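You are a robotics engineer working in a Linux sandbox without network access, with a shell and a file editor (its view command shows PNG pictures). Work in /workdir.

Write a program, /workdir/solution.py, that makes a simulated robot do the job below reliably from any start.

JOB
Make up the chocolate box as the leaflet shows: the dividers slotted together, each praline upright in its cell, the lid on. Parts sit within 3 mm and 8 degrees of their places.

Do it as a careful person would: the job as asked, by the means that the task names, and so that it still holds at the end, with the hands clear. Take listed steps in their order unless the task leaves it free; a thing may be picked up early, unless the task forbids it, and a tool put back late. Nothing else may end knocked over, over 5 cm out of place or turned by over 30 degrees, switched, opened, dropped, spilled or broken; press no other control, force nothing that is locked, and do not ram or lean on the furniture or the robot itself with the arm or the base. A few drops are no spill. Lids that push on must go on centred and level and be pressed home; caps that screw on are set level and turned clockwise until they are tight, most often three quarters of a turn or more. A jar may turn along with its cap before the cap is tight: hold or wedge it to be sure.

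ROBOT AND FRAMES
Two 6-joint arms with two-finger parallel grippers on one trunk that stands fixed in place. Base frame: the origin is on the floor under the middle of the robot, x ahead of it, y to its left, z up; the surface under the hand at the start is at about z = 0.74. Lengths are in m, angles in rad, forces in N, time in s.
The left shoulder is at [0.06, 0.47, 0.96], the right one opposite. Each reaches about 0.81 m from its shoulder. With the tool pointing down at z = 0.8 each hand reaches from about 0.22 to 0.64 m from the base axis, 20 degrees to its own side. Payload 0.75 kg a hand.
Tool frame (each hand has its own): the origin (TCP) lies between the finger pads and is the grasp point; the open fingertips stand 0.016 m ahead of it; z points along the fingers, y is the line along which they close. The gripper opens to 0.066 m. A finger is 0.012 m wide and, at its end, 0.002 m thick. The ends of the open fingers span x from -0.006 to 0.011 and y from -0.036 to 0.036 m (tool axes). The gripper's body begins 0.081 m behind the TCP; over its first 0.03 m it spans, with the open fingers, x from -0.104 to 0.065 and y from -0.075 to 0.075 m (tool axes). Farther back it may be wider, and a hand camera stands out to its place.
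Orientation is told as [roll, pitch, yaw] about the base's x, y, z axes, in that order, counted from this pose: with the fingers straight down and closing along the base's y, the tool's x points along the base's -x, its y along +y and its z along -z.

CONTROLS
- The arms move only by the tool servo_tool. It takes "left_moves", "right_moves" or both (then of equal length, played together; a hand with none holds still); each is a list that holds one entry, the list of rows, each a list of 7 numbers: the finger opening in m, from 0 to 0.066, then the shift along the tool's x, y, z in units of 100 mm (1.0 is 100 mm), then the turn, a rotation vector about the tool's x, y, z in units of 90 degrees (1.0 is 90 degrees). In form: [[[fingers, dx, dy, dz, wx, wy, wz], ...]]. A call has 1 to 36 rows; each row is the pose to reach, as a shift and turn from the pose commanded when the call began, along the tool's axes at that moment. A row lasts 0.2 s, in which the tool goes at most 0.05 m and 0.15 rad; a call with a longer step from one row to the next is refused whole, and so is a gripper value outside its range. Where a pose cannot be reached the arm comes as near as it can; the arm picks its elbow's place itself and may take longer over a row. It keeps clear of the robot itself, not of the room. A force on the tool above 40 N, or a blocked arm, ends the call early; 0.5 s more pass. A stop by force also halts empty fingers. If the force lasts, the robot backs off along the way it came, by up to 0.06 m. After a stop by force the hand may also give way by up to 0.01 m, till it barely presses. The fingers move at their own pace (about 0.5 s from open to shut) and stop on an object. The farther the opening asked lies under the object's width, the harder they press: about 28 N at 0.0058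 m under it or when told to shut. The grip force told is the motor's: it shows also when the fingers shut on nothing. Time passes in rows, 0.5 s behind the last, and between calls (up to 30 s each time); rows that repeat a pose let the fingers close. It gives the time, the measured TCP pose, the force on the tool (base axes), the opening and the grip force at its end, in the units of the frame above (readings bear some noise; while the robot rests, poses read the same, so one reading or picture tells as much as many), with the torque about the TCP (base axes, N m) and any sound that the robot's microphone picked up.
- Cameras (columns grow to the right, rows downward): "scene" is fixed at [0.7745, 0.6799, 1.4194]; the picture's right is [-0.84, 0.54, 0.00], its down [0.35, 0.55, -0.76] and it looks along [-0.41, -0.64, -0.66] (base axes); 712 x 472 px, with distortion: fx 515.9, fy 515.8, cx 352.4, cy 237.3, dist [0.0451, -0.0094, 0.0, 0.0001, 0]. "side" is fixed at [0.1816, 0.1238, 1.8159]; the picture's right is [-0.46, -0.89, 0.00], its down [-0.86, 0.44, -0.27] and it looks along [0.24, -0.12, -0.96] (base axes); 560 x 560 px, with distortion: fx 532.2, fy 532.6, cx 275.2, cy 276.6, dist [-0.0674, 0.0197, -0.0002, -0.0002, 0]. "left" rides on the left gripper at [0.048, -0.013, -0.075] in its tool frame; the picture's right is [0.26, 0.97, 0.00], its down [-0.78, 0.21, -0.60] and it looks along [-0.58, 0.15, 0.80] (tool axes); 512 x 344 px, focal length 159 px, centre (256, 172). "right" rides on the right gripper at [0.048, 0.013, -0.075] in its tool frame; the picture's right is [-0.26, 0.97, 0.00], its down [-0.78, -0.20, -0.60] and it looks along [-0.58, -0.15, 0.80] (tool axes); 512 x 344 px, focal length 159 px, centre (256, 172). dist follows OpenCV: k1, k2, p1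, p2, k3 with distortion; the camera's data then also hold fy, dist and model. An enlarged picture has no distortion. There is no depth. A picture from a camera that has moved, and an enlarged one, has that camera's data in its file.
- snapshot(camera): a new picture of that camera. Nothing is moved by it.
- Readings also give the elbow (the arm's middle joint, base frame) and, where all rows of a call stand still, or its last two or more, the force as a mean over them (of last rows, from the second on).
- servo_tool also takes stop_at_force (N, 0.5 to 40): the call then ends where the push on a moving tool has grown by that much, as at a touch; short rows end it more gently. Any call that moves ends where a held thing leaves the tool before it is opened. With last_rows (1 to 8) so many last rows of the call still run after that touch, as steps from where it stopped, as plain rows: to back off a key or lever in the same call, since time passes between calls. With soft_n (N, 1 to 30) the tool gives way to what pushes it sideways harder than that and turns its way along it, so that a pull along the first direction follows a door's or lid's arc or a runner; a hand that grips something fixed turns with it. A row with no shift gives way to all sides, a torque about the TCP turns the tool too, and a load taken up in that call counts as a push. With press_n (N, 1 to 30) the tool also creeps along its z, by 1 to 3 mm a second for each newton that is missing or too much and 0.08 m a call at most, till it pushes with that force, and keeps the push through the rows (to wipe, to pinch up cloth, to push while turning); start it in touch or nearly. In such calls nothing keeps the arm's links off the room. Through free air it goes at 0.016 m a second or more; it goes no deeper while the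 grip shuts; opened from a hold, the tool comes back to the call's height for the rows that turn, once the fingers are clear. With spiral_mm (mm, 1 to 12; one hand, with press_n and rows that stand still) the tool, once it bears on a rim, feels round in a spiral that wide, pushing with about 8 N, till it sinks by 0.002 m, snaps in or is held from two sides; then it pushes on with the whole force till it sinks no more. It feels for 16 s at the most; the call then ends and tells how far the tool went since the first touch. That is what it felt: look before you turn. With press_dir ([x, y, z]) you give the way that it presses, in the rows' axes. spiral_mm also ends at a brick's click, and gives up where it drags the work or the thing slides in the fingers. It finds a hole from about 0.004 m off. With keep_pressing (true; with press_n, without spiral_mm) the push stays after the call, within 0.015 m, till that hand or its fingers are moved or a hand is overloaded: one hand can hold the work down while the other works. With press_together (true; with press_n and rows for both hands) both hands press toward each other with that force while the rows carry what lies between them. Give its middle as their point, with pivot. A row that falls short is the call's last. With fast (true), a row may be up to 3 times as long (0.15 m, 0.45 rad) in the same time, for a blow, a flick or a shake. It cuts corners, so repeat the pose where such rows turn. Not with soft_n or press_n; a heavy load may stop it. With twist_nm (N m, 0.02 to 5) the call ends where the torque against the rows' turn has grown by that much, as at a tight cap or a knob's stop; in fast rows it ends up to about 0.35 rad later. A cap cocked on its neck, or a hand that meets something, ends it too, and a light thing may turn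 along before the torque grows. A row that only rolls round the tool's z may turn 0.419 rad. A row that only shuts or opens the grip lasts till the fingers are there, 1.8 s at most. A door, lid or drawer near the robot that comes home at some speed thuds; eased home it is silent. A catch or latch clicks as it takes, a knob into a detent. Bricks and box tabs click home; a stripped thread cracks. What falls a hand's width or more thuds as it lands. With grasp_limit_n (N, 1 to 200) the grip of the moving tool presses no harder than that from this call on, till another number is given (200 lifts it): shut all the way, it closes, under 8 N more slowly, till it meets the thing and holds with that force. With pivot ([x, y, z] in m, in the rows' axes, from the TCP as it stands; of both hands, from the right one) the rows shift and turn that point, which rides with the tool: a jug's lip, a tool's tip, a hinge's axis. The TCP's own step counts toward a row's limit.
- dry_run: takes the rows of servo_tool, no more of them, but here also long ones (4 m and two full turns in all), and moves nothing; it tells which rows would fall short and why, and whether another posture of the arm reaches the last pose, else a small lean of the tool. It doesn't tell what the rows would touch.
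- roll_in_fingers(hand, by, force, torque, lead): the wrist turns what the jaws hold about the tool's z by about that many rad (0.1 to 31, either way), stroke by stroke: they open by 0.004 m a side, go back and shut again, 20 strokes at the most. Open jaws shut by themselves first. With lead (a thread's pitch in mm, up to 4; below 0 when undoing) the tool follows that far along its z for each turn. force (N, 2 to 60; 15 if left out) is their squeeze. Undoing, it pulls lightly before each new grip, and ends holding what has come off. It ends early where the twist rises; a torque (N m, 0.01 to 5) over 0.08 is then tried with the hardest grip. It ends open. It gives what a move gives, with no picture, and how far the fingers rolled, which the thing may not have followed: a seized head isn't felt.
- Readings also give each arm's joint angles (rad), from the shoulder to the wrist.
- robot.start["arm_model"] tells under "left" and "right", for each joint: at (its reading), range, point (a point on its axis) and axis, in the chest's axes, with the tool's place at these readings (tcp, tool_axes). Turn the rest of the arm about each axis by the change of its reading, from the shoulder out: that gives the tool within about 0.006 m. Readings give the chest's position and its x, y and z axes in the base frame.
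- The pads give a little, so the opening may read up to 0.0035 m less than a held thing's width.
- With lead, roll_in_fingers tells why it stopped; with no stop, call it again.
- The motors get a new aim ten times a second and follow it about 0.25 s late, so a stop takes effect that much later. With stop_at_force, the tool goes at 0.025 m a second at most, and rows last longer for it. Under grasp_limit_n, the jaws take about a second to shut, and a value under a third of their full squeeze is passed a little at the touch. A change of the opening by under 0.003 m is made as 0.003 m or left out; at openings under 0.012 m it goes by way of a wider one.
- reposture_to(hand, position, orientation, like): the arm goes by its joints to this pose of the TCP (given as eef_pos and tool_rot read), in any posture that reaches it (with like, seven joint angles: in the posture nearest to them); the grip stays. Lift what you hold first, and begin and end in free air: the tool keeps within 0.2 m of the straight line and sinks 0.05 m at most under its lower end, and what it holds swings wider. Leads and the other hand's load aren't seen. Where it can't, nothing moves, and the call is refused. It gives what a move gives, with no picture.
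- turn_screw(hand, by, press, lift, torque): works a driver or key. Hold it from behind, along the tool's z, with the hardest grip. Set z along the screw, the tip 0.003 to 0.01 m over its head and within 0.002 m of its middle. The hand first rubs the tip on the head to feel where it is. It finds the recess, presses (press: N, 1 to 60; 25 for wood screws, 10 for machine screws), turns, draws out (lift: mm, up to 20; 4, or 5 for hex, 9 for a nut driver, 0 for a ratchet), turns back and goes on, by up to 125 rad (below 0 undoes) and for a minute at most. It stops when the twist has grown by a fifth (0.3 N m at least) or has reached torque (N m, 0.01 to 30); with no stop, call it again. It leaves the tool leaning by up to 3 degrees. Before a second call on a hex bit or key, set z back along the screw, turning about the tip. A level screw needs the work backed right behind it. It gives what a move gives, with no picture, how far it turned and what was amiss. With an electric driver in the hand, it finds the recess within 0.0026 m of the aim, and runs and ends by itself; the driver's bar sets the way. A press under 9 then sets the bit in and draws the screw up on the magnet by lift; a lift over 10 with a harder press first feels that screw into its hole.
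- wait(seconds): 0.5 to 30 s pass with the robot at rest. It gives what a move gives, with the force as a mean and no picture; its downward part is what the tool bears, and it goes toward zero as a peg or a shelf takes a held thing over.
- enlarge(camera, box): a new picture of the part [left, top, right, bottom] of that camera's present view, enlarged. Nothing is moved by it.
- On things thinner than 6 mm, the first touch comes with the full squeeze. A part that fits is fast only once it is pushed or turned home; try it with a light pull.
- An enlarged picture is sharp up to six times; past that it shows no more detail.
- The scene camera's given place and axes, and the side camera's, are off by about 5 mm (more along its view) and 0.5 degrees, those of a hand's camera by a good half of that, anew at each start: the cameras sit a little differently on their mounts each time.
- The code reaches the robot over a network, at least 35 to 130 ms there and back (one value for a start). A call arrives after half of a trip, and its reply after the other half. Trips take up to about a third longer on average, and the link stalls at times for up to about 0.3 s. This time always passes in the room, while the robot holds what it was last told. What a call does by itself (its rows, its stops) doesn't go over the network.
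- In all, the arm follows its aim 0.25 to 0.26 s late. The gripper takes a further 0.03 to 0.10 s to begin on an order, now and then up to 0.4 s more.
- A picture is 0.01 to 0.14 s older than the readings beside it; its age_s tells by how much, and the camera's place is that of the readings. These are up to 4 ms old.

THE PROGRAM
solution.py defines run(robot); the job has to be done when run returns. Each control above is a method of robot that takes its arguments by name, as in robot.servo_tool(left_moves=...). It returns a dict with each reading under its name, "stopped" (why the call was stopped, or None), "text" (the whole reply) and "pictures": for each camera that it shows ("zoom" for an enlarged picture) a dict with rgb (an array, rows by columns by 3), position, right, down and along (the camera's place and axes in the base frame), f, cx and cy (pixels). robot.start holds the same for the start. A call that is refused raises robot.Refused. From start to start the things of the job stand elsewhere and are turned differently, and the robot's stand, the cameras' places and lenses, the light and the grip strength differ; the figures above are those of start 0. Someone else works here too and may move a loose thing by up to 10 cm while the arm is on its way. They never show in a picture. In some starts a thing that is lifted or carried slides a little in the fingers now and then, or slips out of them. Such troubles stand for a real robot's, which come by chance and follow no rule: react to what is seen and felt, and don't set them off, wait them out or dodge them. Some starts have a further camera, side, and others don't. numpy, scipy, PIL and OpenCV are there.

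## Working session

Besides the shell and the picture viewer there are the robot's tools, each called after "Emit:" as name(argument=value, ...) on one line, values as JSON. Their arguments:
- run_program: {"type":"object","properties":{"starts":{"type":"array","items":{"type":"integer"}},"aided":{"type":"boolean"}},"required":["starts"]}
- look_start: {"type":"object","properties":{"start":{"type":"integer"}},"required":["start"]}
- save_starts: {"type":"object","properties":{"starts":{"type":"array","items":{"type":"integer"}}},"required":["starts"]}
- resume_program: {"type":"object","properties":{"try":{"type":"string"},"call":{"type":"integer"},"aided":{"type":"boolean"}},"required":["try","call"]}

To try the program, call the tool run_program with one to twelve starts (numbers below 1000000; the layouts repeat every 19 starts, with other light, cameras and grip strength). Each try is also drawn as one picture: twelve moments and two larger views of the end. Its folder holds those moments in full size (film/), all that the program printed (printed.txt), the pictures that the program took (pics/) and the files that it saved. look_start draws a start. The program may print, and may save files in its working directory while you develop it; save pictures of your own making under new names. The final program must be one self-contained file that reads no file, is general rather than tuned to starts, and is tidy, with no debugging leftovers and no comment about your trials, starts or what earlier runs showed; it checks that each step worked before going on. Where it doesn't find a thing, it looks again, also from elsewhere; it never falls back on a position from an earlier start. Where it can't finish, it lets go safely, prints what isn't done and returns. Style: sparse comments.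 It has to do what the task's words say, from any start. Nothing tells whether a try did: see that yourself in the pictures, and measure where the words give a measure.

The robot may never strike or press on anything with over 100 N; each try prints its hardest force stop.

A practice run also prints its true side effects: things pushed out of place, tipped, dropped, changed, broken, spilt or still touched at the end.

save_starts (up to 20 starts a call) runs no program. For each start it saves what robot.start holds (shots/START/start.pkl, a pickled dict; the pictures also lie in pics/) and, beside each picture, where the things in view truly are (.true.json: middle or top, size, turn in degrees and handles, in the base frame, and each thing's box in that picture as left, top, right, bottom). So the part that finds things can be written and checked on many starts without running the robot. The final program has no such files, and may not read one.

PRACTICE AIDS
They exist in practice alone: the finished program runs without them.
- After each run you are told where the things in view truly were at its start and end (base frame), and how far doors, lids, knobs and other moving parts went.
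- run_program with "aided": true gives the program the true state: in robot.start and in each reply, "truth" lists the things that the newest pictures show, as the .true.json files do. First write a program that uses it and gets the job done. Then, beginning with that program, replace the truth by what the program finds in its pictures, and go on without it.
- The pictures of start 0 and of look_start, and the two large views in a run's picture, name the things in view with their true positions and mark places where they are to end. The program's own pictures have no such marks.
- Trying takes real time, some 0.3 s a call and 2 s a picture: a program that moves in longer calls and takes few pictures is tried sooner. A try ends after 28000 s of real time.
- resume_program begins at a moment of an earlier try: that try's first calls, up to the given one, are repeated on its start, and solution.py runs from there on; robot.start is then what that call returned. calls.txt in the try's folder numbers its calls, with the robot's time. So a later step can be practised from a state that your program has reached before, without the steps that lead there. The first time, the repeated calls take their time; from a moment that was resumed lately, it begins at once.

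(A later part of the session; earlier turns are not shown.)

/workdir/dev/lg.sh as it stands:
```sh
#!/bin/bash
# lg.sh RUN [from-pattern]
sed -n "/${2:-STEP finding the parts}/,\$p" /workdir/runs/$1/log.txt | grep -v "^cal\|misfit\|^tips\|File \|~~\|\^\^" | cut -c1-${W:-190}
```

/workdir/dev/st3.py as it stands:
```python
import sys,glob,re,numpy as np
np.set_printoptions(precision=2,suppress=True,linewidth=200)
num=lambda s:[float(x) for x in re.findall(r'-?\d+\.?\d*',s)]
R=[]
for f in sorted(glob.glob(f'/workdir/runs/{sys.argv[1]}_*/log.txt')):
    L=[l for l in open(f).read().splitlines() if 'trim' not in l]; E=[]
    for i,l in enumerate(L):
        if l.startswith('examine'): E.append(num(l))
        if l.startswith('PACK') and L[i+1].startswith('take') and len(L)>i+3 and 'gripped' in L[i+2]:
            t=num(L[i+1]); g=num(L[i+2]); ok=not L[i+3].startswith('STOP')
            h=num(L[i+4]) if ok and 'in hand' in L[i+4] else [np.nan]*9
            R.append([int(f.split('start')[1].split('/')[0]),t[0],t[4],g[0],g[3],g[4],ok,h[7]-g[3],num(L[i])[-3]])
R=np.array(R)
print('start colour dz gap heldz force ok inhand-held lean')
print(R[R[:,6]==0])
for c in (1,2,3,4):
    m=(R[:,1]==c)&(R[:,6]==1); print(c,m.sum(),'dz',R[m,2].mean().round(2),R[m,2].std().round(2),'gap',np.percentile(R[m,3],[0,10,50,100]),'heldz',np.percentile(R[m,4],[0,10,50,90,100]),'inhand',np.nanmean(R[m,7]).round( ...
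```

Emit:
run_program(starts=[45,46,53,52,51,58,59,61,63,68,73,74], aided=true)

```text
start 45: the program ran to its end; ended at 619 s after 516 calls; force stops 0; side effects: none; picture: runs/024_start45/film.png
truly, at the start (base frame, m): chocolate box middle [0.497, 0.159, 0.755], turned -170.0 degrees; long divider middle [0.563, 0.4, 0.756], turned -89.0 degrees; short divider middle [0.492, 0.48, 0.756], turned -89.0 degrees; short divider middle [0.493, 0.36, 0.756], turned -89.0 degrees; short divider middle [0.428, 0.349, 0.756], turned -89.0 degrees; red praline middle [0.461, -0.217, 0.756], turned -42.0 degrees; gold praline middle [0.275, -0.088, 0.752], turned 93.0 degrees; blue praline middle [0.625, -0.021, 0.75], turned -8.0 degrees; white praline middle [0.558, -0.093, 0.756], turned 44.0 degrees; blue praline middle [0.404, -0.15, 0.757], turned -157.0 degrees; white praline middle [0.518, -0.24, 0.756], turned -8.0 degrees; gold praline middle [0.303, -0.133, 0.756], turned -149.0 degrees; red praline middle [0.486, -0.09, 0.756], turned -13.0 degrees; chocolate box lid middle [0.323, 0.502, 0.764], turned 88.0 degrees; chocolate box parts board middle [0.45, -0.163, 0.743], turned -87.0 degrees; chocolate box parts board middle [0.448, 0.419, 0.746], turned -89.0 degrees
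truly, at the end (base frame, m): chocolate box middle [0.361, 0.065, 0.755], turned 150.0 degrees; long divider middle [0.361, 0.064, 0.753], turned -29.0 degrees; short divider middle [0.361, 0.064, 0.753], turned -120.0 degrees; short divider middle [0.396, 0.044, 0.754], turned 60.0 degrees; short divider middle [0.327, 0.084, 0.754], turned 60.0 degrees; red praline middle [0.318, 0.111, 0.753], turned 2.0 degrees; gold praline middle [0.275, -0.088, 0.752], turned 93.0 degrees; blue praline middle [0.625, -0.021, 0.75], turned -8.0 degrees; white praline middle [0.558, -0.093, 0.756], turned 44.0 degrees; blue praline middle [0.388, 0.072, 0.754], turned -140.0 degrees; white praline middle [0.422, 0.053, 0.753], turned 7.0 degrees; gold praline middle [0.354, 0.092, 0.753], turned -164.0 degrees; red praline middle [0.486, -0.09, 0.756], turned -13.0 degrees; chocolate box lid middle [0.324, 0.502, 0.764], turned 88.0 degrees; chocolate box parts board middle [0.45, 0.419, 0.746], turned -89.0 degrees; chocolate box parts board middle [0.45, -0.163, 0.743], turned -87.0 degrees
Stopped: a praline is out of reach. Not done: the pralines, checking the dividers, the lid.

start 46: the program ran to its end; ended at 757 s after 629 calls; force stops 0; side effects: none; picture: runs/024_start46/film.png
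truly, at the start (base frame, m): chocolate box middle [0.507, 0.097, 0.755], turned -91.0 degrees; long divider middle [0.558, 0.419, 0.756], turned -80.0 degrees; short divider middle [0.475, 0.486, 0.756], turned -80.0 degrees; short divider middle [0.495, 0.368, 0.756], turned -80.0 degrees; short divider middle [0.433, 0.347, 0.756], turned -80.0 degrees; red praline middle [0.596, -0.018, 0.754], turned 32.0 degrees; gold praline middle [0.523, -0.171, 0.756], turned 20.0 degrees; blue praline middle [0.292, -0.057, 0.757], turned 137.0 degrees; white praline middle [0.322, -0.097, 0.756], turned -87.0 degrees; blue praline middle [0.568, -0.212, 0.757], turned 167.0 degrees; white praline middle [0.325, -0.231, 0.756], turned 178.0 degrees; gold praline middle [0.366, -0.046, 0.756], turned -95.0 degrees; red praline middle [0.393, -0.205, 0.756], turned 65.0 degrees; chocolate box lid middle [0.364, 0.331, 0.765], turned 91.0 degrees; chocolate box parts board middle [0.453, -0.169, 0.743], turned -83.0 degrees
truly, at the end (base frame, m): chocolate box middle [0.364, 0.062, 0.755], turned -29.0 degrees; long divider middle [0.365, 0.062, 0.753], turned -29.0 degrees; short divider middle [0.365, 0.063, 0.754], turned 60.0 degrees; short divider middle [0.33, 0.082, 0.753], turned 61.0 degrees; short divider middle [0.4, 0.043, 0.753], turned 60.0 degrees; red praline middle [0.407, 0.015, 0.753], turned 91.0 degrees; gold praline middle [0.372, 0.035, 0.753], turned 50.0 degrees; blue praline middle [0.39, 0.07, 0.754], turned 126.0 degrees; white praline middle [0.337, 0.055, 0.753], turned -87.0 degrees; blue praline middle [0.302, 0.077, 0.754], turned -133.0 degrees; white praline middle [0.426, 0.051, 0.753], turned 159.0 degrees; gold praline middle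 [0.357, 0.089, 0.753], turned -96.0 degrees; red praline middle [0.321, 0.109, 0.753], turned 95.0 degrees; chocolate box lid middle [0.364, 0.062, 0.776], turned 151.0 degrees; chocolate box parts board middle [0.435, 0.42, 0.746], turned -80.0 degrees; chocolate box parts board middle [0.453, -0.169, 0.743], turned -83.0 degrees
The chocolate box is made up.

start 53: the program ran to its end; ended at 375 s after 290 calls; force stops 0; side effects: none; picture: runs/024_start53/film.png
truly, at the start (base frame, m): chocolate box middle [0.475, 0.146, 0.755], turned -54.0 degrees; long divider middle [0.563, 0.42, 0.756], turned -90.0 degrees; short divider middle [0.493, 0.5, 0.756], turned -90.0 degrees; short divider middle [0.493, 0.38, 0.756], turned -90.0 degrees; short divider middle [0.428, 0.37, 0.756], turned -90.0 degrees; red praline middle [0.454, -0.141, 0.756], turned -175.0 degrees; gold praline middle [0.516, -0.061, 0.756], turned -81.0 degrees; blue praline middle [0.473, -0.265, 0.757], turned 0.0 degrees; white praline middle [0.429, -0.269, 0.756], turned -166.0 degrees; blue praline middle [0.345, -0.084, 0.757], turned -169.0 degrees; white praline middle [0.567, -0.067, 0.756], turned -76.0 degrees; gold praline middle [0.314, 0.015, 0.752], turned 179.0 degrees; red praline middle [0.411, 0.004, 0.754], turned -44.0 degrees; chocolate box lid middle [0.35, 0.44, 0.765], turned -90.0 degrees; chocolate box parts board middle [0.448, 0.44, 0.746], turned -90.0 degrees; chocolate box parts board middle [0.429, -0.145, 0.743], turned -91.0 degrees
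truly, at the end (base frame, m): chocolate box middle [0.376, 0.08, 0.755], turned -48.0 degrees; long divider middle [0.377, 0.081, 0.753], turned -48.0 degrees; short divider middle [0.492, 0.5, 0.756], turned -90.0 degrees; short divider middle [0.378, 0.083, 0.767], turned 45.0 degrees; short divider middle [0.427, 0.37, 0.756], turned -90.0 degrees; red praline middle [0.455, -0.144, 0.756], turned -175.0 degrees; gold praline middle [0.517, -0.064, 0.756], turned -81.0 degrees; blue praline middle [0.473, -0.269, 0.757], turned 0.0 degrees; white praline middle [0.429, -0.272, 0.756], turned -166.0 degrees; blue praline middle [0.346, -0.087, 0.757], turned -169.0 degrees; white praline middle [0.568, -0.07, 0.756], turned -76.0 degrees; gold praline middle [0.314, 0.015, 0.752], turned 179.0 degrees; red praline middle [0.426, -0.002, 0.754], turned -29.0 degrees; chocolate box lid middle [0.349, 0.44, 0.765], turned -90.0 degrees; chocolate box parts board middle [0.447, 0.44, 0.746], turned -90.0 degrees; chocolate box parts board middle [0.43, -0.148, 0.743], turned -91.0 degrees
Stopped: a divider has fallen. Not done: short divider 1, short divider 2, short divider 3, the pralines, checking the dividers, the lid.

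start 52: the program ran to its end; ended at 850 s after 686 calls; force stops 0; side effects: none; picture: runs/024_start52/film.png
truly, at the start (base frame, m): chocolate box middle [0.506, 0.0, 0.755], turned 168.0 degrees; long divider middle [0.562, 0.222, 0.756], turned -90.0 degrees; short divider middle [0.491, 0.301, 0.756], turned -90.0 degrees; short divider middle [0.492, 0.181, 0.756], turned -90.0 degrees; short divider middle [0.427, 0.171, 0.756], turned -90.0 degrees; red praline middle [0.3, -0.305, 0.754], turned 68.0 degrees; gold praline middle [0.547, -0.299, 0.756], turned 96.0 degrees; blue praline middle [0.496, -0.467, 0.757], turned -166.0 degrees; white praline middle [0.578, -0.218, 0.756], turned 145.0 degrees; blue praline middle [0.448, -0.289, 0.757], turned -24.0 degrees; white praline middle [0.461, -0.398, 0.756], turned 42.0 degrees; gold praline middle [0.301, -0.25, 0.753], turned -170.0 degrees; red praline middle [0.337, -0.193, 0.756], turned 91.0 degrees; chocolate box lid middle [0.411, 0.367, 0.765], turned 84.0 degrees; chocolate box parts board middle [0.447, 0.241, 0.746], turned -90.0 degrees; chocolate box parts board middle [0.459, -0.333, 0.743], turned -91.0 degrees
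truly, at the end (base frame, m): chocolate box middle [0.316, 0.002, 0.755], turned 89.0 degrees; long divider middle [0.316, 0.002, 0.753], turned -91.0 degrees; short divider middle [0.315, -0.038, 0.753], turned 180.0 degrees; short divider middle [0.316, 0.002, 0.754], turned 177.0 degrees; short divider middle [0.317, 0.042, 0.754], turned 180.0 degrees; red praline middle [0.296, -0.058, 0.753], turned 105.0 degrees; gold praline middle [0.336, 0.021, 0.753], turned 125.0 degrees; blue praline middle [0.335, -0.018, 0.754], turned -122.0 degrees; white praline middle [0.296, 0.023, 0.753], turned -110.0 degrees; blue praline middle [0.297, 0.062, 0.754], turned 88.0 degrees; white praline middle [0.335, -0.059, 0.753], turned 71.0 degrees; gold praline middle [0.296, -0.017, 0.753], turned -121.0 degrees; red praline middle [0.336, 0.062, 0.753], turned 90.0 degrees; chocolate box lid middle [0.316, 0.003, 0.776], turned 89.0 degrees; chocolate box parts board middle [0.459, -0.333, 0.743], turned -91.0 degrees; chocolate box parts board middle [0.447, 0.241, 0.746], turned -90.0 degrees
The chocolate box is made up.

start 51: the program ran to its end; ended at 758 s after 623 calls; force stops 0; side effects: none; picture: runs/024_start51/film.png
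truly, at the start (base frame, m): chocolate box middle [0.482, 0.147, 0.755], turned 25.0 degrees; long divider middle [0.575, 0.392, 0.756], turned -90.0 degrees; short divider middle [0.505, 0.472, 0.756], turned -90.0 degrees; short divider middle [0.505, 0.352, 0.756], turned -90.0 degrees; short divider middle [0.439, 0.342, 0.756], turned -90.0 degrees; red praline middle [0.604, -0.107, 0.754], turned -56.0 degrees; gold praline middle [0.555, -0.226, 0.756], turned 55.0 degrees; blue praline middle [0.299, -0.034, 0.757], turned 84.0 degrees; white praline middle [0.443, -0.068, 0.756], turned -75.0 degrees; blue praline middle [0.429, -0.226, 0.757], turned 112.0 degrees; white praline middle [0.506, -0.07, 0.756], turned 106.0 degrees; gold praline middle [0.338, -0.261, 0.756], turned -3.0 degrees; red praline middle [0.453, -0.284, 0.756], turned -46.0 degrees; chocolate box lid middle [0.383, 0.506, 0.765], turned 72.0 degrees; chocolate box parts board middle [0.446, -0.156, 0.743], turned -91.0 degrees
truly, at the end (base frame, m): chocolate box middle [0.364, 0.059, 0.755], turned -30.0 degrees; long divider middle [0.363, 0.059, 0.753], turned -30.0 degrees; short divider middle [0.364, 0.059, 0.753], turned -120.0 degrees; short divider middle [0.398, 0.04, 0.754], turned 60.0 degrees; short divider middle [0.329, 0.079, 0.754], turned 59.0 degrees; red praline middle [0.406, 0.012, 0.753], turned -45.0 degrees; gold praline middle [0.371, 0.032, 0.753], turned 86.0 degrees; blue praline middle [0.304, 0.071, 0.754], turned 103.0 degrees; white praline middle [0.427, 0.046, 0.753], turned -75.0 degrees; blue praline middle [0.392, 0.065, 0.754], turned 137.0 degrees; white praline middle [0.336, 0.053, 0.753], turned 121.0 degrees; gold praline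 middle [0.356, 0.087, 0.753], turned 42.0 degrees; red praline middle [0.322, 0.106, 0.753], turned 14.0 degrees; chocolate box lid middle [0.363, 0.059, 0.776], turned -30.0 degrees; chocolate box parts board middle [0.457, 0.413, 0.746], turned -90.0 degrees; chocolate box parts board middle [0.447, -0.158, 0.743], turned -91.0 degrees
The chocolate box is made up.

start 58: the program ran to its end; ended at 743 s after 608 calls; force stops 0; side effects: none; picture: runs/024_start58/film.png
truly, at the start (base frame, m): chocolate box middle [0.522, 0.037, 0.755], turned 97.0 degrees; long divider middle [0.621, 0.271, 0.756], turned -90.0 degrees; short divider middle [0.551, 0.351, 0.756], turned -90.0 degrees; short divider middle [0.551, 0.231, 0.756], turned -90.0 degrees; short divider middle [0.486, 0.221, 0.756], turned -90.0 degrees; red praline middle [0.489, -0.145, 0.75], turned 105.0 degrees; gold praline middle [0.549, -0.206, 0.756], turned -149.0 degrees; blue praline middle [0.435, -0.294, 0.757], turned 80.0 degrees; white praline middle [0.358, -0.25, 0.756], turned 101.0 degrees; blue praline middle [0.5, -0.248, 0.757], turned 15.0 degrees; white praline middle [0.557, -0.425, 0.756], turned 144.0 degrees; gold praline middle [0.415, -0.351, 0.756], turned 154.0 degrees; red praline middle [0.41, -0.233, 0.756], turned 51.0 degrees; chocolate box lid middle [0.424, 0.406, 0.765], turned -96.0 degrees; chocolate box parts board middle [0.507, -0.302, 0.743], turned -89.0 degrees; chocolate box parts board middle [0.506, 0.291, 0.746], turned -90.0 degrees
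truly, at the end (base frame, m): chocolate box middle [0.364, 0.04, 0.755], turned 90.0 degrees; long divider middle [0.363, 0.04, 0.753], turned -90.0 degrees; short divider middle [0.363, 0.08, 0.753], turned -180.0 degrees; short divider middle [0.363, 0.0, 0.754], turned 178.0 degrees; short divider middle [0.363, 0.04, 0.753], turned -180.0 degrees; red praline middle [0.343, -0.02, 0.753], turned 105.0 degrees; gold praline middle [0.343, 0.02, 0.753], turned -45.0 degrees; blue praline middle [0.383, 0.019, 0.754], turned 95.0 degrees; white praline middle [0.384, -0.021, 0.753], turned 117.0 degrees; blue praline middle [0.344, 0.1, 0.754], turned 90.0 degrees; white praline middle [0.344, 0.06, 0.753], turned 174.0 degrees; gold praline middle [0.383, 0.059, 0.753], turned -173.0 degrees; red praline middle [0.383, 0.1, 0.753], turned 66.0 degrees; chocolate box lid middle [0.363, 0.041, 0.776], turned -90.0 degrees; chocolate box parts board middle [0.505, 0.291, 0.746], turned -90.0 degrees; chocolate box parts board middle [0.507, -0.302, 0.743], turned -89.0 degrees
The chocolate box is made up.

start 59: the program ran to its end; ended at 868 s after 690 calls; force stops 0; side effects: none; picture: runs/024_start59/film.png
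truly, at the start (base frame, m): chocolate box middle [0.465, 0.044, 0.755], turned -91.0 degrees; long divider middle [0.55, 0.292, 0.756], turned -90.0 degrees; short divider middle [0.48, 0.373, 0.756], turned -90.0 degrees; short divider middle [0.479, 0.253, 0.756], turned -90.0 degrees; short divider middle [0.414, 0.243, 0.756], turned -90.0 degrees; red praline middle [0.318, -0.335, 0.756], turned 123.0 degrees; gold praline middle [0.449, -0.388, 0.753], turned -113.0 degrees; blue praline middle [0.52, -0.281, 0.757], turned -40.0 degrees; white praline middle [0.332, -0.274, 0.756], turned 103.0 degrees; blue praline middle [0.396, -0.355, 0.757], turned -33.0 degrees; white praline middle [0.313, -0.232, 0.756], turned -174.0 degrees; gold praline middle [0.435, -0.196, 0.756], turned -34.0 degrees; red praline middle [0.586, -0.277, 0.756], turned 94.0 degrees; chocolate box lid middle [0.312, 0.249, 0.764], turned 93.0 degrees; chocolate box parts board middle [0.448, -0.24, 0.743], turned -90.0 degrees; chocolate box parts board middle [0.435, 0.313, 0.746], turned -90.0 degrees
truly, at the end (base frame, m): chocolate box middle [0.315, 0.024, 0.755], turned -90.0 degrees; long divider middle [0.315, 0.024, 0.753], turned -89.0 degrees; short divider middle [0.315, 0.025, 0.753], turned -179.0 degrees; short divider middle [0.315, -0.016, 0.753], turned -180.0 degrees; short divider middle [0.314, 0.064, 0.754], turned -179.0 degrees; red praline middle [0.335, 0.085, 0.753], turned -169.0 degrees; gold praline middle [0.296, 0.004, 0.753], turned -149.0 degrees; blue praline middle [0.296, 0.083, 0.754], turned 35.0 degrees; white praline middle [0.335, -0.036, 0.753], turned 119.0 degrees; blue praline middle [0.335, 0.004, 0.754], turned -2.0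 degrees; white praline middle [0.294, 0.044, 0.753], turned 171.0 degrees; gold praline middle [0.335, 0.046, 0.753], turned -19.0 degrees; red praline middle [0.296, -0.036, 0.753], turned 154.0 degrees; chocolate box lid middle [0.316, 0.024, 0.776], turned 90.0 degrees; chocolate box parts board middle [0.437, 0.313, 0.746], turned -90.0 degrees; chocolate box parts board middle [0.448, -0.24, 0.743], turned -90.0 degrees
The chocolate box is made up.

start 61: the program ran to its end; ended at 416 s after 308 calls; force stops 0; side effects: none; picture: runs/024_start61/film.png
truly, at the start (base frame, m): chocolate box middle [0.498, 0.15, 0.755], turned 138.0 degrees; long divider middle [0.539, 0.391, 0.756], turned -93.0 degrees; short divider middle [0.473, 0.474, 0.756], turned -93.0 degrees; short divider middle [0.467, 0.354, 0.756], turned -93.0 degrees; short divider middle [0.402, 0.348, 0.756], turned -93.0 degrees; red praline middle [0.33, -0.011, 0.756], turned 171.0 degrees; gold praline middle [0.404, -0.213, 0.756], turned -50.0 degrees; blue praline middle [0.594, -0.226, 0.757], turned 154.0 degrees; white praline middle [0.414, -0.277, 0.756], turned -54.0 degrees; blue praline middle [0.459, -0.21, 0.757], turned -151.0 degrees; white praline middle [0.39, -0.005, 0.756], turned 64.0 degrees; gold praline middle [0.595, -0.165, 0.756], turned 29.0 degrees; red praline middle [0.544, -0.14, 0.756], turned 108.0 degrees; chocolate box lid middle [0.363, 0.488, 0.765], turned -29.0 degrees; chocolate box parts board middle [0.459, -0.148, 0.743], turned -97.0 degrees; chocolate box parts board middle [0.425, 0.417, 0.746], turned -93.0 degrees
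truly, at the end (base frame, m): chocolate box middle [0.402, 0.073, 0.755], turned 146.0 degrees; long divider middle [0.402, 0.073, 0.753], turned -33.0 degrees; short divider middle [0.402, 0.073, 0.757], turned -123.0 degrees; short divider middle [0.465, 0.355, 0.756], turned -93.0 degrees; short divider middle [0.366, 0.098, 0.775], turned 55.0 degrees; red praline middle [0.33, -0.012, 0.756], turned 171.0 degrees; gold praline middle [0.404, -0.214, 0.756], turned -50.0 degrees; blue praline middle [0.594, -0.227, 0.757], turned 154.0 degrees; white praline middle [0.414, -0.279, 0.756], turned -54.0 degrees; blue praline middle [0.459, -0.211, 0.757], turned -151.0 degrees; white praline middle [0.39, -0.006, 0.756], turned 64.0 degrees; gold praline middle [0.595, -0.166, 0.756], turned 29.0 degrees; red praline middle [0.545, -0.141, 0.756], turned 108.0 degrees; chocolate box lid middle [0.361, 0.488, 0.765], turned -29.0 degrees; chocolate box parts board middle [0.424, 0.417, 0.746], turned -93.0 degrees; chocolate box parts board middle [0.459, -0.149, 0.743], turned -97.0 degrees
Stopped: a divider has fallen. Not done: short divider 2, short divider 3, the pralines, checking the dividers, the lid.

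start 63: the program ran to its end; ended at 850 s after 714 calls; force stops 0; side effects: none; picture: runs/024_start63/film.png
truly, at the start (base frame, m): chocolate box middle [0.502, 0.14, 0.755], turned -114.0 degrees; long divider middle [0.613, 0.37, 0.756], turned -90.0 degrees; short divider middle [0.543, 0.45, 0.756], turned -90.0 degrees; short divider middle [0.543, 0.33, 0.756], turned -90.0 degrees; short divider middle [0.478, 0.32, 0.756], turned -90.0 degrees; red praline middle [0.537, -0.17, 0.756], turned 89.0 degrees; gold praline middle [0.356, -0.039, 0.753], turned -109.0 degrees; blue praline middle [0.339, -0.269, 0.755], turned 108.0 degrees; white praline middle [0.6, -0.213, 0.756], turned -158.0 degrees; blue praline middle [0.362, -0.186, 0.757], turned -68.0 degrees; white praline middle [0.46, -0.158, 0.756], turned -105.0 degrees; gold praline middle [0.659, -0.154, 0.753], turned 170.0 degrees; red praline middle [0.483, -0.337, 0.754], turned -6.0 degrees; chocolate box lid middle [0.399, 0.379, 0.765], turned 91.0 degrees; chocolate box parts board middle [0.498, 0.39, 0.746], turned -90.0 degrees; chocolate box parts board middle [0.498, -0.19, 0.743], turned -90.0 degrees
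truly, at the end (base frame, m): chocolate box middle [0.405, 0.069, 0.755], turned -30.0 degrees; long divider middle [0.405, 0.07, 0.753], turned -30.0 degrees; short divider middle [0.406, 0.069, 0.753], turned -120.0 degrees; short divider middle [0.371, 0.09, 0.753], turned 60.0 degrees; short divider middle [0.44, 0.05, 0.753], turned 59.0 degrees; red praline middle [0.363, 0.118, 0.753], turned 134.0 degrees; gold praline middle [0.399, 0.097, 0.753], turned -153.0 degrees; blue praline middle [0.345, 0.083, 0.754], turned -178.0 degrees; white praline middle [0.38, 0.064, 0.753], turned -129.0 degrees; blue praline middle [0.433, 0.077, 0.754], turned -40.0 degrees; white praline middle [0.469, 0.056, 0.753], turned -104.0 degrees; gold praline middle [0.413, 0.042, 0.753], turned -121.0 degrees; red praline middle [0.449, 0.022, 0.753], turned -53.0 degrees; chocolate box lid middle [0.405, 0.069, 0.776], turned 150.0 degrees; chocolate box parts board middle [0.497, 0.39, 0.746], turned -89.0 degrees; chocolate box parts board middle [0.498, -0.19, 0.743], turned -90.0 degrees
The chocolate box is made up.

start 68: the program ran to its end; ended at 504 s after 396 calls; force stops 0; side effects: none; picture: runs/024_start68/film.png
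truly, at the start (base frame, m): chocolate box middle [0.428, 0.139, 0.755], turned -126.0 degrees; long divider middle [0.517, 0.431, 0.756], turned -79.0 degrees; short divider middle [0.433, 0.496, 0.756], turned -79.0 degrees; short divider middle [0.455, 0.378, 0.756], turned -79.0 degrees; short divider middle [0.393, 0.356, 0.756], turned -79.0 degrees; red praline middle [0.558, 0.011, 0.754], turned -88.0 degrees; gold praline middle [0.312, -0.265, 0.756], turned -143.0 degrees; blue praline middle [0.399, -0.248, 0.757], turned 4.0 degrees; white praline middle [0.31, -0.035, 0.756], turned 141.0 degrees; blue praline middle [0.363, -0.205, 0.757], turned -176.0 degrees; white praline middle [0.473, -0.224, 0.756], turned -6.0 degrees; gold praline middle [0.472, -0.013, 0.756], turned 63.0 degrees; red praline middle [0.274, -0.144, 0.756], turned 13.0 degrees; chocolate box lid middle [0.303, 0.51, 0.765], turned 91.0 degrees; chocolate box parts board middle [0.407, -0.141, 0.743], turned -88.0 degrees; chocolate box parts board middle [0.4, 0.429, 0.746], turned -79.0 degrees
truly, at the end (base frame, m): chocolate box middle [0.311, 0.083, 0.755], turned 150.0 degrees; long divider middle [0.311, 0.083, 0.753], turned -29.0 degrees; short divider middle [0.311, 0.083, 0.754], turned 60.0 degrees; short divider middle [0.346, 0.063, 0.754], turned 60.0 degrees; short divider middle [0.277, 0.102, 0.753], turned 60.0 degrees; red praline middle [0.558, 0.011, 0.754], turned -88.0 degrees; gold praline middle [0.312, -0.265, 0.756], turned -143.0 degrees; blue praline middle [0.399, -0.248, 0.757], turned 4.0 degrees; white praline middle [0.31, -0.035, 0.756], turned 141.0 degrees; blue praline middle [0.363, -0.205, 0.757], turned -176.0 degrees;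 white praline middle [0.473, -0.224, 0.756], turned -6.0 degrees; gold praline middle [0.472, -0.013, 0.756], turned 63.0 degrees; red praline middle [0.274, -0.144, 0.756], turned 13.0 degrees; chocolate box lid middle [0.297, 0.51, 0.765], turned 90.0 degrees; chocolate box parts board middle [0.393, 0.428, 0.746], turned -79.0 degrees; chocolate box parts board middle [0.407, -0.141, 0.743], turned -88.0 degrees
Stopped: a divider could not be set. Not done: short divider 3, the pralines, checking the dividers, the lid.

start 73: the program ran to its end; ended at 811 s after 703 calls; force stops 0; side effects: none; picture: runs/024_start73/film.png
truly, at the start (base frame, m): chocolate box middle [0.522, 0.086, 0.755], turned 147.0 degrees; long divider middle [0.551, 0.313, 0.756], turned -99.0 degrees; short divider middle [0.494, 0.403, 0.756], turned -99.0 degrees; short divider middle [0.475, 0.285, 0.756], turned -99.0 degrees; short divider middle [0.409, 0.285, 0.756], turned -99.0 degrees; red praline middle [0.496, -0.109, 0.756], turned -31.0 degrees; gold praline middle [0.403, -0.293, 0.756], turned 30.0 degrees; blue praline middle [0.426, -0.34, 0.757], turned -130.0 degrees; white praline middle [0.308, -0.102, 0.756], turned -29.0 degrees; blue praline middle [0.448, -0.207, 0.757], turned 30.0 degrees; white praline middle [0.52, -0.225, 0.756], turned -176.0 degrees; gold praline middle [0.528, -0.271, 0.756], turned 79.0 degrees; red praline middle [0.574, -0.297, 0.756], turned 78.0 degrees; chocolate box lid middle [0.382, 0.475, 0.765], turned -135.0 degrees; chocolate box parts board middle [0.455, -0.225, 0.743], turned -87.0 degrees; chocolate box parts board middle [0.44, 0.351, 0.746], turned -99.0 degrees
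truly, at the end (base frame, m): chocolate box middle [0.314, 0.029, 0.755], turned 89.0 degrees; long divider middle [0.314, 0.029, 0.753], turned -91.0 degrees; short divider middle [0.314, 0.029, 0.753], turned -2.0 degrees; short divider middle [0.314, 0.069, 0.754], turned 179.0 degrees; short divider middle [0.314, -0.012, 0.753], turned 179.0 degrees; red praline middle [0.293, -0.031, 0.753], turned -31.0 degrees; gold praline middle [0.335, 0.048, 0.753], turned 45.0 degrees; blue praline middle [0.333, 0.007, 0.754], turned -101.0 degrees; white praline middle [0.333, -0.032, 0.753], turned -44.0 degrees; blue praline middle [0.295, 0.09, 0.754], turned 105.0 degrees; white praline middle [0.295, 0.049, 0.753], turned -176.0 degrees; gold praline middle [0.294, 0.009, 0.753], turned 93.0 degrees; red praline middle [0.334, 0.088, 0.753], turned 123.0 degrees; chocolate box lid middle [0.313, 0.03, 0.776], turned 89.0 degrees; chocolate box parts board middle [0.438, 0.352, 0.746], turned -99.0 degrees; chocolate box parts board middle [0.455, -0.225, 0.743], turned -87.0 degrees
The chocolate box is made up.

start 74: the program ran to its end; ended at 716 s after 607 calls; force stops 0; side effects: none; picture: runs/024_start74/film.png
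truly, at the start (base frame, m): chocolate box middle [0.468, 0.045, 0.755], turned -76.0 degrees; long divider middle [0.515, 0.274, 0.756], turned -90.0 degrees; short divider middle [0.444, 0.354, 0.756], turned -90.0 degrees; short divider middle [0.445, 0.234, 0.756], turned -90.0 degrees; short divider middle [0.381, 0.223, 0.756], turned -90.0 degrees; red praline middle [0.391, -0.405, 0.756], turned -91.0 degrees; gold praline middle [0.355, -0.149, 0.756], turned 134.0 degrees; blue praline middle [0.391, -0.323, 0.757], turned 24.0 degrees; white praline middle [0.269, -0.178, 0.756], turned -49.0 degrees; blue praline middle [0.501, -0.304, 0.757], turned -111.0 degrees; white praline middle [0.466, -0.378, 0.756], turned -84.0 degrees; gold praline middle [0.522, -0.177, 0.756], turned -111.0 degrees; red praline middle [0.454, -0.214, 0.756], turned -31.0 degrees; chocolate box lid middle [0.373, 0.399, 0.765], turned 83.0 degrees; chocolate box parts board middle [0.4, 0.293, 0.746], turned -90.0 degrees; chocolate box parts board middle [0.396, -0.278, 0.743], turned -93.0 degrees
truly, at the end (base frame, m): chocolate box middle [0.297, 0.016, 0.755], turned -67.0 degrees; long divider middle [0.297, 0.015, 0.754], turned -67.0 degrees; short divider middle [0.281, 0.052, 0.753], turned 23.0 degrees; short divider middle [0.313, -0.022, 0.753], turned 23.0 degrees; short divider middle [0.297, 0.015, 0.753], turned 23.0 degrees; red praline middle [0.294, 0.079, 0.753], turned -23.0 degrees; gold praline middle [0.309, 0.041, 0.753], turned 156.0 degrees; blue praline middle [0.324, 0.005, 0.754], turned 61.0 degrees; white praline middle [0.338, -0.034, 0.753], turned -41.0 degrees; blue praline middle [0.258, 0.063, 0.754], turned -14.0 degrees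; white praline middle [0.271, 0.025, 0.753], turned -78.0 degrees; gold praline middle [0.288, -0.011, 0.753], turned -117.0 degrees; red praline middle [0.303, -0.048, 0.753], turned 6.0 degrees; chocolate box lid middle [0.297, 0.016, 0.776], turned 113.0 degrees; chocolate box parts board middle [0.402, 0.294, 0.746], turned -89.0 degrees; chocolate box parts board middle [0.396, -0.278, 0.743], turned -93.0 degrees
The chocolate box is made up.
```

```bash
cd /workdir; python3 dev/st.py 024 | cut -c1-170; python3 dev/st3.py 024; W=175 dev/lg.sh 024_start53 "STEP bringing" | grep -v "trim\|watch" | head -60
```

```text
024_start45 long 0.1 | seats 0000 | pral 1.1 0.6 0.4 1.1 | shorts [0.0, 0.0, 0.0] | stops 0 | lid 0 []
024_start46 long 0.7 | seats 0000 | pral 0.8 0.5 1.4 1.5 2.3 1.4 0.7 0.9 | shorts [0.0, 1.0, 0.0] | stops 0 | lid 1 <[0. 0. 1.] [ 0.3 -0.2  0. ]> 0.86 0.0 [([0.364,
024_start51 long 1.0 | seats 0000 | pral 0.6 1.0 1.4 0.1 2.1 1.5 0.5 0.2 | shorts [0.0, 0.0, -1.0] | stops 0 | lid 2 <[0.  0.  1.2] [-0.4 -0.1 -0. ]> 0.9 0.0 [([0.36
024_start52 long 0.8 | seats 0000 | pral 1.0 0.8 0.1 1.0 1.9 0.8 1.2 0.9 | shorts [1.0, -2.0, 1.0] | stops 0 | lid 1 <[0.  0.  0.8] [-0.  -0.4 -0. ]> 0.86 0.0 [([0.3
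024_start53 long 1.6 0.3 | seats 000123 | pral | shorts  | stops 0 | lid 0 []
024_start58 long 0.7 | seats 00010 | pral 0.1 0.9 2.0 1.2 0.7 0.9 0.1 1.0 | shorts [0.0, -2.0, 0.0] | stops 1 | lid 1 <[0.  0.  1.3] [ 0.5 -0.1  0. ]> 0.92 0.0 [([0.3
024_start59 long 0.9 0.3 | seats 00000 | pral 0.1 2.2 0.0 0.9 1.6 1.4 1.4 0.4 | shorts [0.0, 0.0, 0.0] | stops 0 | lid 1 <[0.  0.  1.6] [ 0.5 -0.2  0. ]> 0.92 0.0 [([0.3
024_start61 long 1.0 0.2 | seats 0000123 | pral | shorts  | stops 0 | lid 0 []
024_start63 long 0.3 | seats 0000 | pral 0.9 0.5 1.5 2.6 0.9 1.9 0.8 1.9 | shorts [0.0, 1.0, 0.0] | stops 0 | lid 1 <[0.  0.  1.6] [-0.1 -0.2 -0. ]> 0.88 0.0 [([0.4
024_start68 long 1.9 0.4 | seats 000010 | pral | shorts  | stops 14 | lid 0 []
024_start73 long 0.4 | seats 0000 | pral 1.0 0.8 2.0 0.9 0.4 0.8 0.4 0.3 | shorts [-1.0, 0.0, 0.0] | stops 0 | lid 1 <[0.  0.  1.5] [ 0.6 -0.2  0. ]> 0.89 0.0 [([0.3
024_start74 long 1.5 0.4 | seats 00000123 | pral 1.0 1.1 0.1 2.0 2.5 1.9 1.2 0.7 | shorts [0.0, 0.0, 0.0] | stops 0 | lid 1 <[0.  0.  0.9] [ 0.1 -0.2  0. ]> 0.92 0.0 [([0
68 true sd [0.85 0.83] mean [-0.24 -0.15] seen sd [0.8  0.74] seen-true sd [0.66 0.8 ]
release sd [0.38 0.35] opened sd [0.64 0.6 ] seen-opened [0.8  0.93] seen-release [0.75 0.75]
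1 true rms 0.6273192263630264 seen-true 0.6706866542844684 share [0.59 0.69]
2 true rms 0.7033533126053657 seen-true 0.4731465386736159 share [0.67 0.77]
3 true rms 1.0537049480984033 seen-true 1.076298121831876 share [0.31 0.41]
4 true rms 1.0 seen-true 0.6254222103319249 share [0.49 0.71]
start colour dz gap heldz force ok inhand-held lean
[[58.    4.   -0.12 24.5  17.47  5.1   0.     nan 15.  ]]
1 17 dz 0.13 1.17 gap [24.  24.1 24.3 24.8] heldz [16.16 16.33 16.8  17.59 17.74] inhand -0.89 1.28
2 18 dz 0.98 1.02 gap [ 0.   24.17 24.5  24.8 ] heldz [16.05 16.28 16.8  17.4  17.61] inhand -0.5 1.17
3 17 dz -0.12 0.79 gap [23.4  23.86 24.1  24.5 ] heldz [16.37 16.49 16.81 17.3  17.7 ] inhand 0.18 1.08
4 17 dz 0.62 0.55 gap [24.4 24.5 24.8 25.1] heldz [15.78 16.34 17.11 17.44 17.48] inhand -0.28 0.98
STEP bringing the box within reach 110.6
spot <[348. 102. 740.] [  0.   0. 135.]> 5.789
close left 77 <[476.5 150.2 739.8] [ -0.1  -0.1 126.8]> 1.0 417
carry <[-10.   40.2  32. ] [180.  -0.   0.]> <[348. 102. 740.] [  0.   0. 135.]> [0.   0.   0.04]
close left 78 <[476.6 149.9 740.2] [  0.   -0.2 126.8]> 0.99 338
wall 0.002
close left 80 <[348.3 102.6 740.1] [ -0.   -0.  134.8]> 1.0 387
STEP the long divider 240.3
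close 81 <[561.5 424.7 746.2] [ -0.    0.1 -89.7]> 0.83 349
close 82 <[562.  423.6 746.2] [  0.5  -0.5 -89.7]> 0.78 327
pinched 1.0 <[-20.3  -0.6  27.7] [ -0.2 180.   -0.5]>
  fit: hand <[-19.1   0.6  27.1] [ -0.8 179.7   0.4]> place <[-0.4  1.3 39.9] [ 0.  -0.5 14.5]> 0.7 337 [ 1.  -1.7  4. ]
  fit: hand <[-19.2  -0.1  27.3] [ -0.6 179.6   1. ]> place <[ 0.1 -0.  29.4] [-0.2 -0.1 14.9]> 0.73 343 [ 2.4 -2.3 -1.9]
  fit: hand <[-19.2  -0.1  28. ] [ -1.2 179.5   0.6]> place <[-0.4  0.9  1.8] [-0.1 -0.1  0.1]> 0.82 395 [-5.2  6.7  3.2]
  seat 0 <[-0.1  0.3  0.7] [-0.1 -0.  -0.2]> [-6.2  9.   2.2] 1.0
  fit: hand <[-20.2   1.   73.5] [  1.  180.    0.9]> place <[-0.4  1.1 -0.1] [-0.3 -0.1  0.6]> 0.89 582 [  8.9 -10.9  -3.9]
 CHECK 157 <[-0.4  1.1 -0.1] [-0.3 -0.1  0.6]> 1.6
pinched 1.0 <[-19.9  -0.3  27.3] [ -0.1 180.    0.8]>
  fit: hand <[-20.1   0.7  26.6] [  0.  180.    0.5]> place <[0.2 1.6 1.8] [-0.3  0.   0.4]> 0.83 387 [ 0.8  0.5 -6.3]
  seat 0 <[0.1 0.1 0.7] [-0.   0.1  0.1]> [ 0.6  0.3 -2. ] 1.0
  fit: hand <[-19.8  -0.1  74.9] [  -0.2 -179.7    0.5]> place <[-0.6  0.4  0.2] [ 0.5 -0.1  0. ]> 0.89 578 [  8.1 -11.8  -4.5]
 CHECK 157 <[-0.6  0.4  0.2] [ 0.5 -0.1  0. ]> 0.3
STEP short divider 1 291.8
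close 95 <[491.9 383.8 745.8] [ -0.    0.1 -89.6]> 0.85 197
close 96 <[491.8 383.9 745.9] [ -0.6   0.6 -89.6]> 0.77 176
pinched 1.0 <[12.2 -0.5 30.2] [ -0.  179.9   0.9]>
  fit: hand <[11.6  0.4 30.6] [ -0.6 179.1   0.2]> place <[-0.2 -0.6 39.4] [ 0.  -1.2 19.4]> 0.59 130 [ 1.9 -2.2  4.6]
  fit: hand <[ 9.8  0.5 30.7] [ -0.5 179.3  -0.2]> place <[ 1.5  0.1 39.3] [ 0.2 -1.  19.5]> 0.65 151 [ 1.9 -2.2  4.6]
  slot [ 0.42 -0.25 13.47] 0.84 550
  fit: hand <[10.3  0.2 30.4] [ -0.5 179.8  -0. ]> place <[-0.6 -0.6 31. ] [-0.2  0.3 19.8]> 0.58 129 [ 0.9 -2.7  4.1]
  fit: hand <[26.5  2.6 30. ] [ -0.7 177.9  -9.5]> place <[-16.7  -4.1  31.5] [ 6.1 -0.2 19.6]> 0.53 145 [ 0.9 -2.7  4.1]
  slot [ 0.43 -0.26 13.42] 0.85 554
  fit: hand <[26.5  1.9 30.1] [  0.4 177.9  -9.7]> place <[-4.7 -1.4 23.6] [-0.6 -0.2  1.5]> 0.27 64 [-1.9  1.5 20.6]
  slot [ 0.05 -0.15 13.75] 0.62 415
  blocked 0.013 <[  4.8  -6.8 -10.3] [1.4 0.3 0.3]> [-11.7   9.   19.1]
  seat 0 <[ 0.6 -8.4 27.7] [-1.8  0.  -0. ]> [ 8.7 -8.9 -6.1] 1.0
  fit: hand <[26.5  2.5 30. ] [  0.6 177.9  -9.5]> place <[-0.4 -0.8 24.2] [-1.5  0.3  1.2]> 0.3 70 [-0.2 -0.8 21.5]
  slot [ 0.11 -0.25 13.84] 0.61 409
  blocked 0.013 <[  1.5  -5.  -10.7] [1.2 0.2 0.1]> [-10.2  10.6  21.9]
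  seat 1 <[-1.1 -4.2 27.2] [-1.2 -0.1 -0.4]> [ 4.4 -4.2 -6.8] 1.0
  fit: hand <[26.5  2.5 30. ] [  0.5 177.9  -9.5]> place <[-1.1 -1.6 23.8] [-1.3  0.2  0.5]> 0.31 72 [-8.5  8.5 22.5]
  slot [-0.05 -0.58 13.82] 0.63 429
  blocked 0.013 <[  2.4  -4.8 -10.3] [0.9 0.3 0. ]> [-15.3  15.   26.3]
  seat 2 <[-0.9 -4.8 25.1] [-1.  -0.   0.3]> [ 4.2 -3.9 -6.3] 1.0
  fit: hand <[26.5  2.1 30.1] [  0.6 177.9  -9.6]> place <[-1.6  4.3 23.7] [-1.3  0.2  1.2]> 0.31 71 [-7.   6.  26.2]
  slot [-1.4  -1.01 13.74] 0.78 534
  blocked 0.013 <[ 2.4 -5.5 -9.6] [ 1.   0.2 -0.1]> [-15.   15.3  27.1]
  seat 3 <[ 0.7 -6.5 25.6] [-1.3  0.   0.3]> [  8.6 -10.   -6.1] 1.0
  fit: hand <[11.8 66.1 58.9] [178.9  -9.2  -2.5]> place <[-0.4  1.4  6.7] [-0.1 -1.3  6.5]> 0.48 150 [ 0.8 -1.   4. ]
Traceback (most recent call last):
<run_path>.Trouble: a divider has fallen
```

```bash
cd /workdir; W=165 dev/lg.sh 024_start61 "STEP short divider 1" | grep -v "trim\|watch" | head -50; grep "^spot" runs/024_start61/log.txt
```

```text
STEP short divider 1 302.8
close 95 <[460.3 478.5 746.1] [ 0.   0.  88.1]> 0.97 168
close 96 <[460.5 479.2 746.4] [-0.3 -0.3 88.2]> 0.82 187
pinched 0.8 <[12.8  0.3 29.6] [  0.2 180.    0.5]>
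  fit: hand <[13.5  0.6 29.6] [   0.1 -179.    -0.4]> place <[ 1.5 -0.3 39.6] [-0.6  1.3 19.7]> 0.68 160 [ 2.1 -1.   3.6]
  slot [ 0.18  0.05 13.66] 0.87 611
  fit: hand <[13.4  0.6 29.3] [   0.2 -179.1    0.8]> place <[ 0.4  0.5 29.4] [ 0.8  0.2 19.8]> 0.69 153 [-6.8  9.4  2.3]
  slot [ 0.18  0.01 13.66] 0.87 597
  fit: hand <[13.2  0.9 29.2] [   0.1 -179.1    0.7]> place <[ 0.7  0.8 13.1] [0.2 0.2 0.3]> 0.6 109 [-7.1  7.2  2.8]
  slot [ 0.23 -0.24 13.43] 0.83 592
  mouth <[-0.1 -0.   6.5] [-0.1 -0.2 -0.1]> [-3.6  4.1  2.7]
  seat 0 <[0.5 0.9 0.5] [ 0.2 -0.2 -0.2]> [-6.1  6.8  5.6] 0.8
  fit: hand <[12.  54.3 75.7] [179.2   0.5  -0.7]> place <[0.2 0.7 0.3] [-1.  -0.4 -0.3]> 0.9 231 [ 0.5 -1.5  3.7]
 CHECK 77 <[0.2 0.7 0.3] [-1.  -0.4 -0.3]> 1.0
STEP short divider 2 343.6
close 105 <[390.9 351.1 745.5] [ -0.    0.1 -91.8]> 0.79 182
close 106 <[390.7 351.1 745.9] [ -1.3   1.4 -91.7]> 0.85 195
pinched 0.8 <[12.4  0.2 30.1] [  -0.2 -179.9   -2.7]>
  fit: hand <[14.4  0.8 29.4] [   0.1 -179.     0.1]> place <[-1.8 -0.8 39.1] [-0.3  0.5 20.1]> 0.66 146 [ 0.9 -0.7  4.1]
  slot [40.71 -1.44 13.6 ] 0.86 572
  fit: hand <[15.8  0.8 29.5] [   0.2 -179.3    0.5]> place <[-1.1  0.  29.3] [ 0.6  0.4 20.3]> 0.59 131 [ 2.9 -3.9 -1.9]
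  fit: hand <[15.9  0.8 29.6] [   0.2 -179.     0.3]> place <[-1.2 -0.  29.2] [ 0.4  0.7 20.3]> 0.61 136 [ 2.9 -3.9 -1.9]
  slot [40.62 -1.5  13.62] 0.85 537
  fit: hand <[15.9  0.2 29.6] [  -1.1 -179.     0.5]> place <[-2.   3.  22.2] [-0.2  0.1  2.4]> 0.33 65 [-3.4  3.2 17.4]
  slot [39.83 -0.28 13.73] 0.64 443
  blocked 0.013 <[ 4.1 -4.7 -8.9] [ 0.9  0.4 -0.4]> [-9.9 10.2 19.5]
  seat 0 <[-1.1 -4.8 23.5] [-0.6 -0.   0. ]> [ 4.9 -6.4 -5.7] 0.8
  fit: hand <[15.9  0.7 29.6] [  -1.3 -179.     0.4]> place <[ 0.7 -0.5 21.9] [-1.  -0.3  1.6]> 0.29 63 [-1.5  1.2 20.8]
  slot [40.56 -0.4  13.61] 0.61 425
  blocked 0.013 <[ 1.7 -4.8 -8.9] [ 1.4  0.2 -0. ]> [-9.2  9.7 22.5]
  seat 1 <[-1.5 -4.  24.5] [-1.1  0.2  0. ]> [ 2.3 -2.8 -6.8] 0.8
  fit: hand <[16.   0.9 29.6] [  -1.4 -179.     0.3]> place <[-0.6 -0.3 21.3] [-1.3  0.2  1.2]> 0.33 66 [-6.8  8.2 20.4]
  slot [38.85  0.41 13.74] 0.76 500
  blocked 0.013 <[ 0.9 -1.3 -8.5] [ 0.6  0.1 -0.1]> [-11.9  13.5  24.5]
  seat 2 <[-2.4 -3.9 28.4] [-1.2  0.2 -0.1]> [  7.5 -10.5  -4.7] 0.8
  fit: hand <[15.9  0.6 29.6] [  -1.5 -179.1    0.4]> place <[-2.   6.4 21.3] [-0.9  0.5  0.9]> 0.59 113 [-9.9 11.  24.3]
  slot [39.17  1.41 13.54] 0.89 589
  blocked 0.013 <[ 4.9 -0.4 -6.7] [0.1 0.3 0.7]> [-11.3  12.9  24.8]
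  seat 3 <[-4.3 -1.8 21.4] [-0.2  0.3 -0.2]> [ 6.6 -8.7 -6.4] 0.8
  fit: hand <[12.5 62.9 51.4] [-177.8    2.3    0.8]> place <[-0.2  0.7 15.4] [ 3.2 -0.8  0.9]> 0.16 53 [ 1.7 -1.2  3.6]
Traceback (most recent call last):
<run_path>.Trouble: a divider has fallen

spot <[370.  94. 740.] [  0.   0. 150.]> 6.494
```

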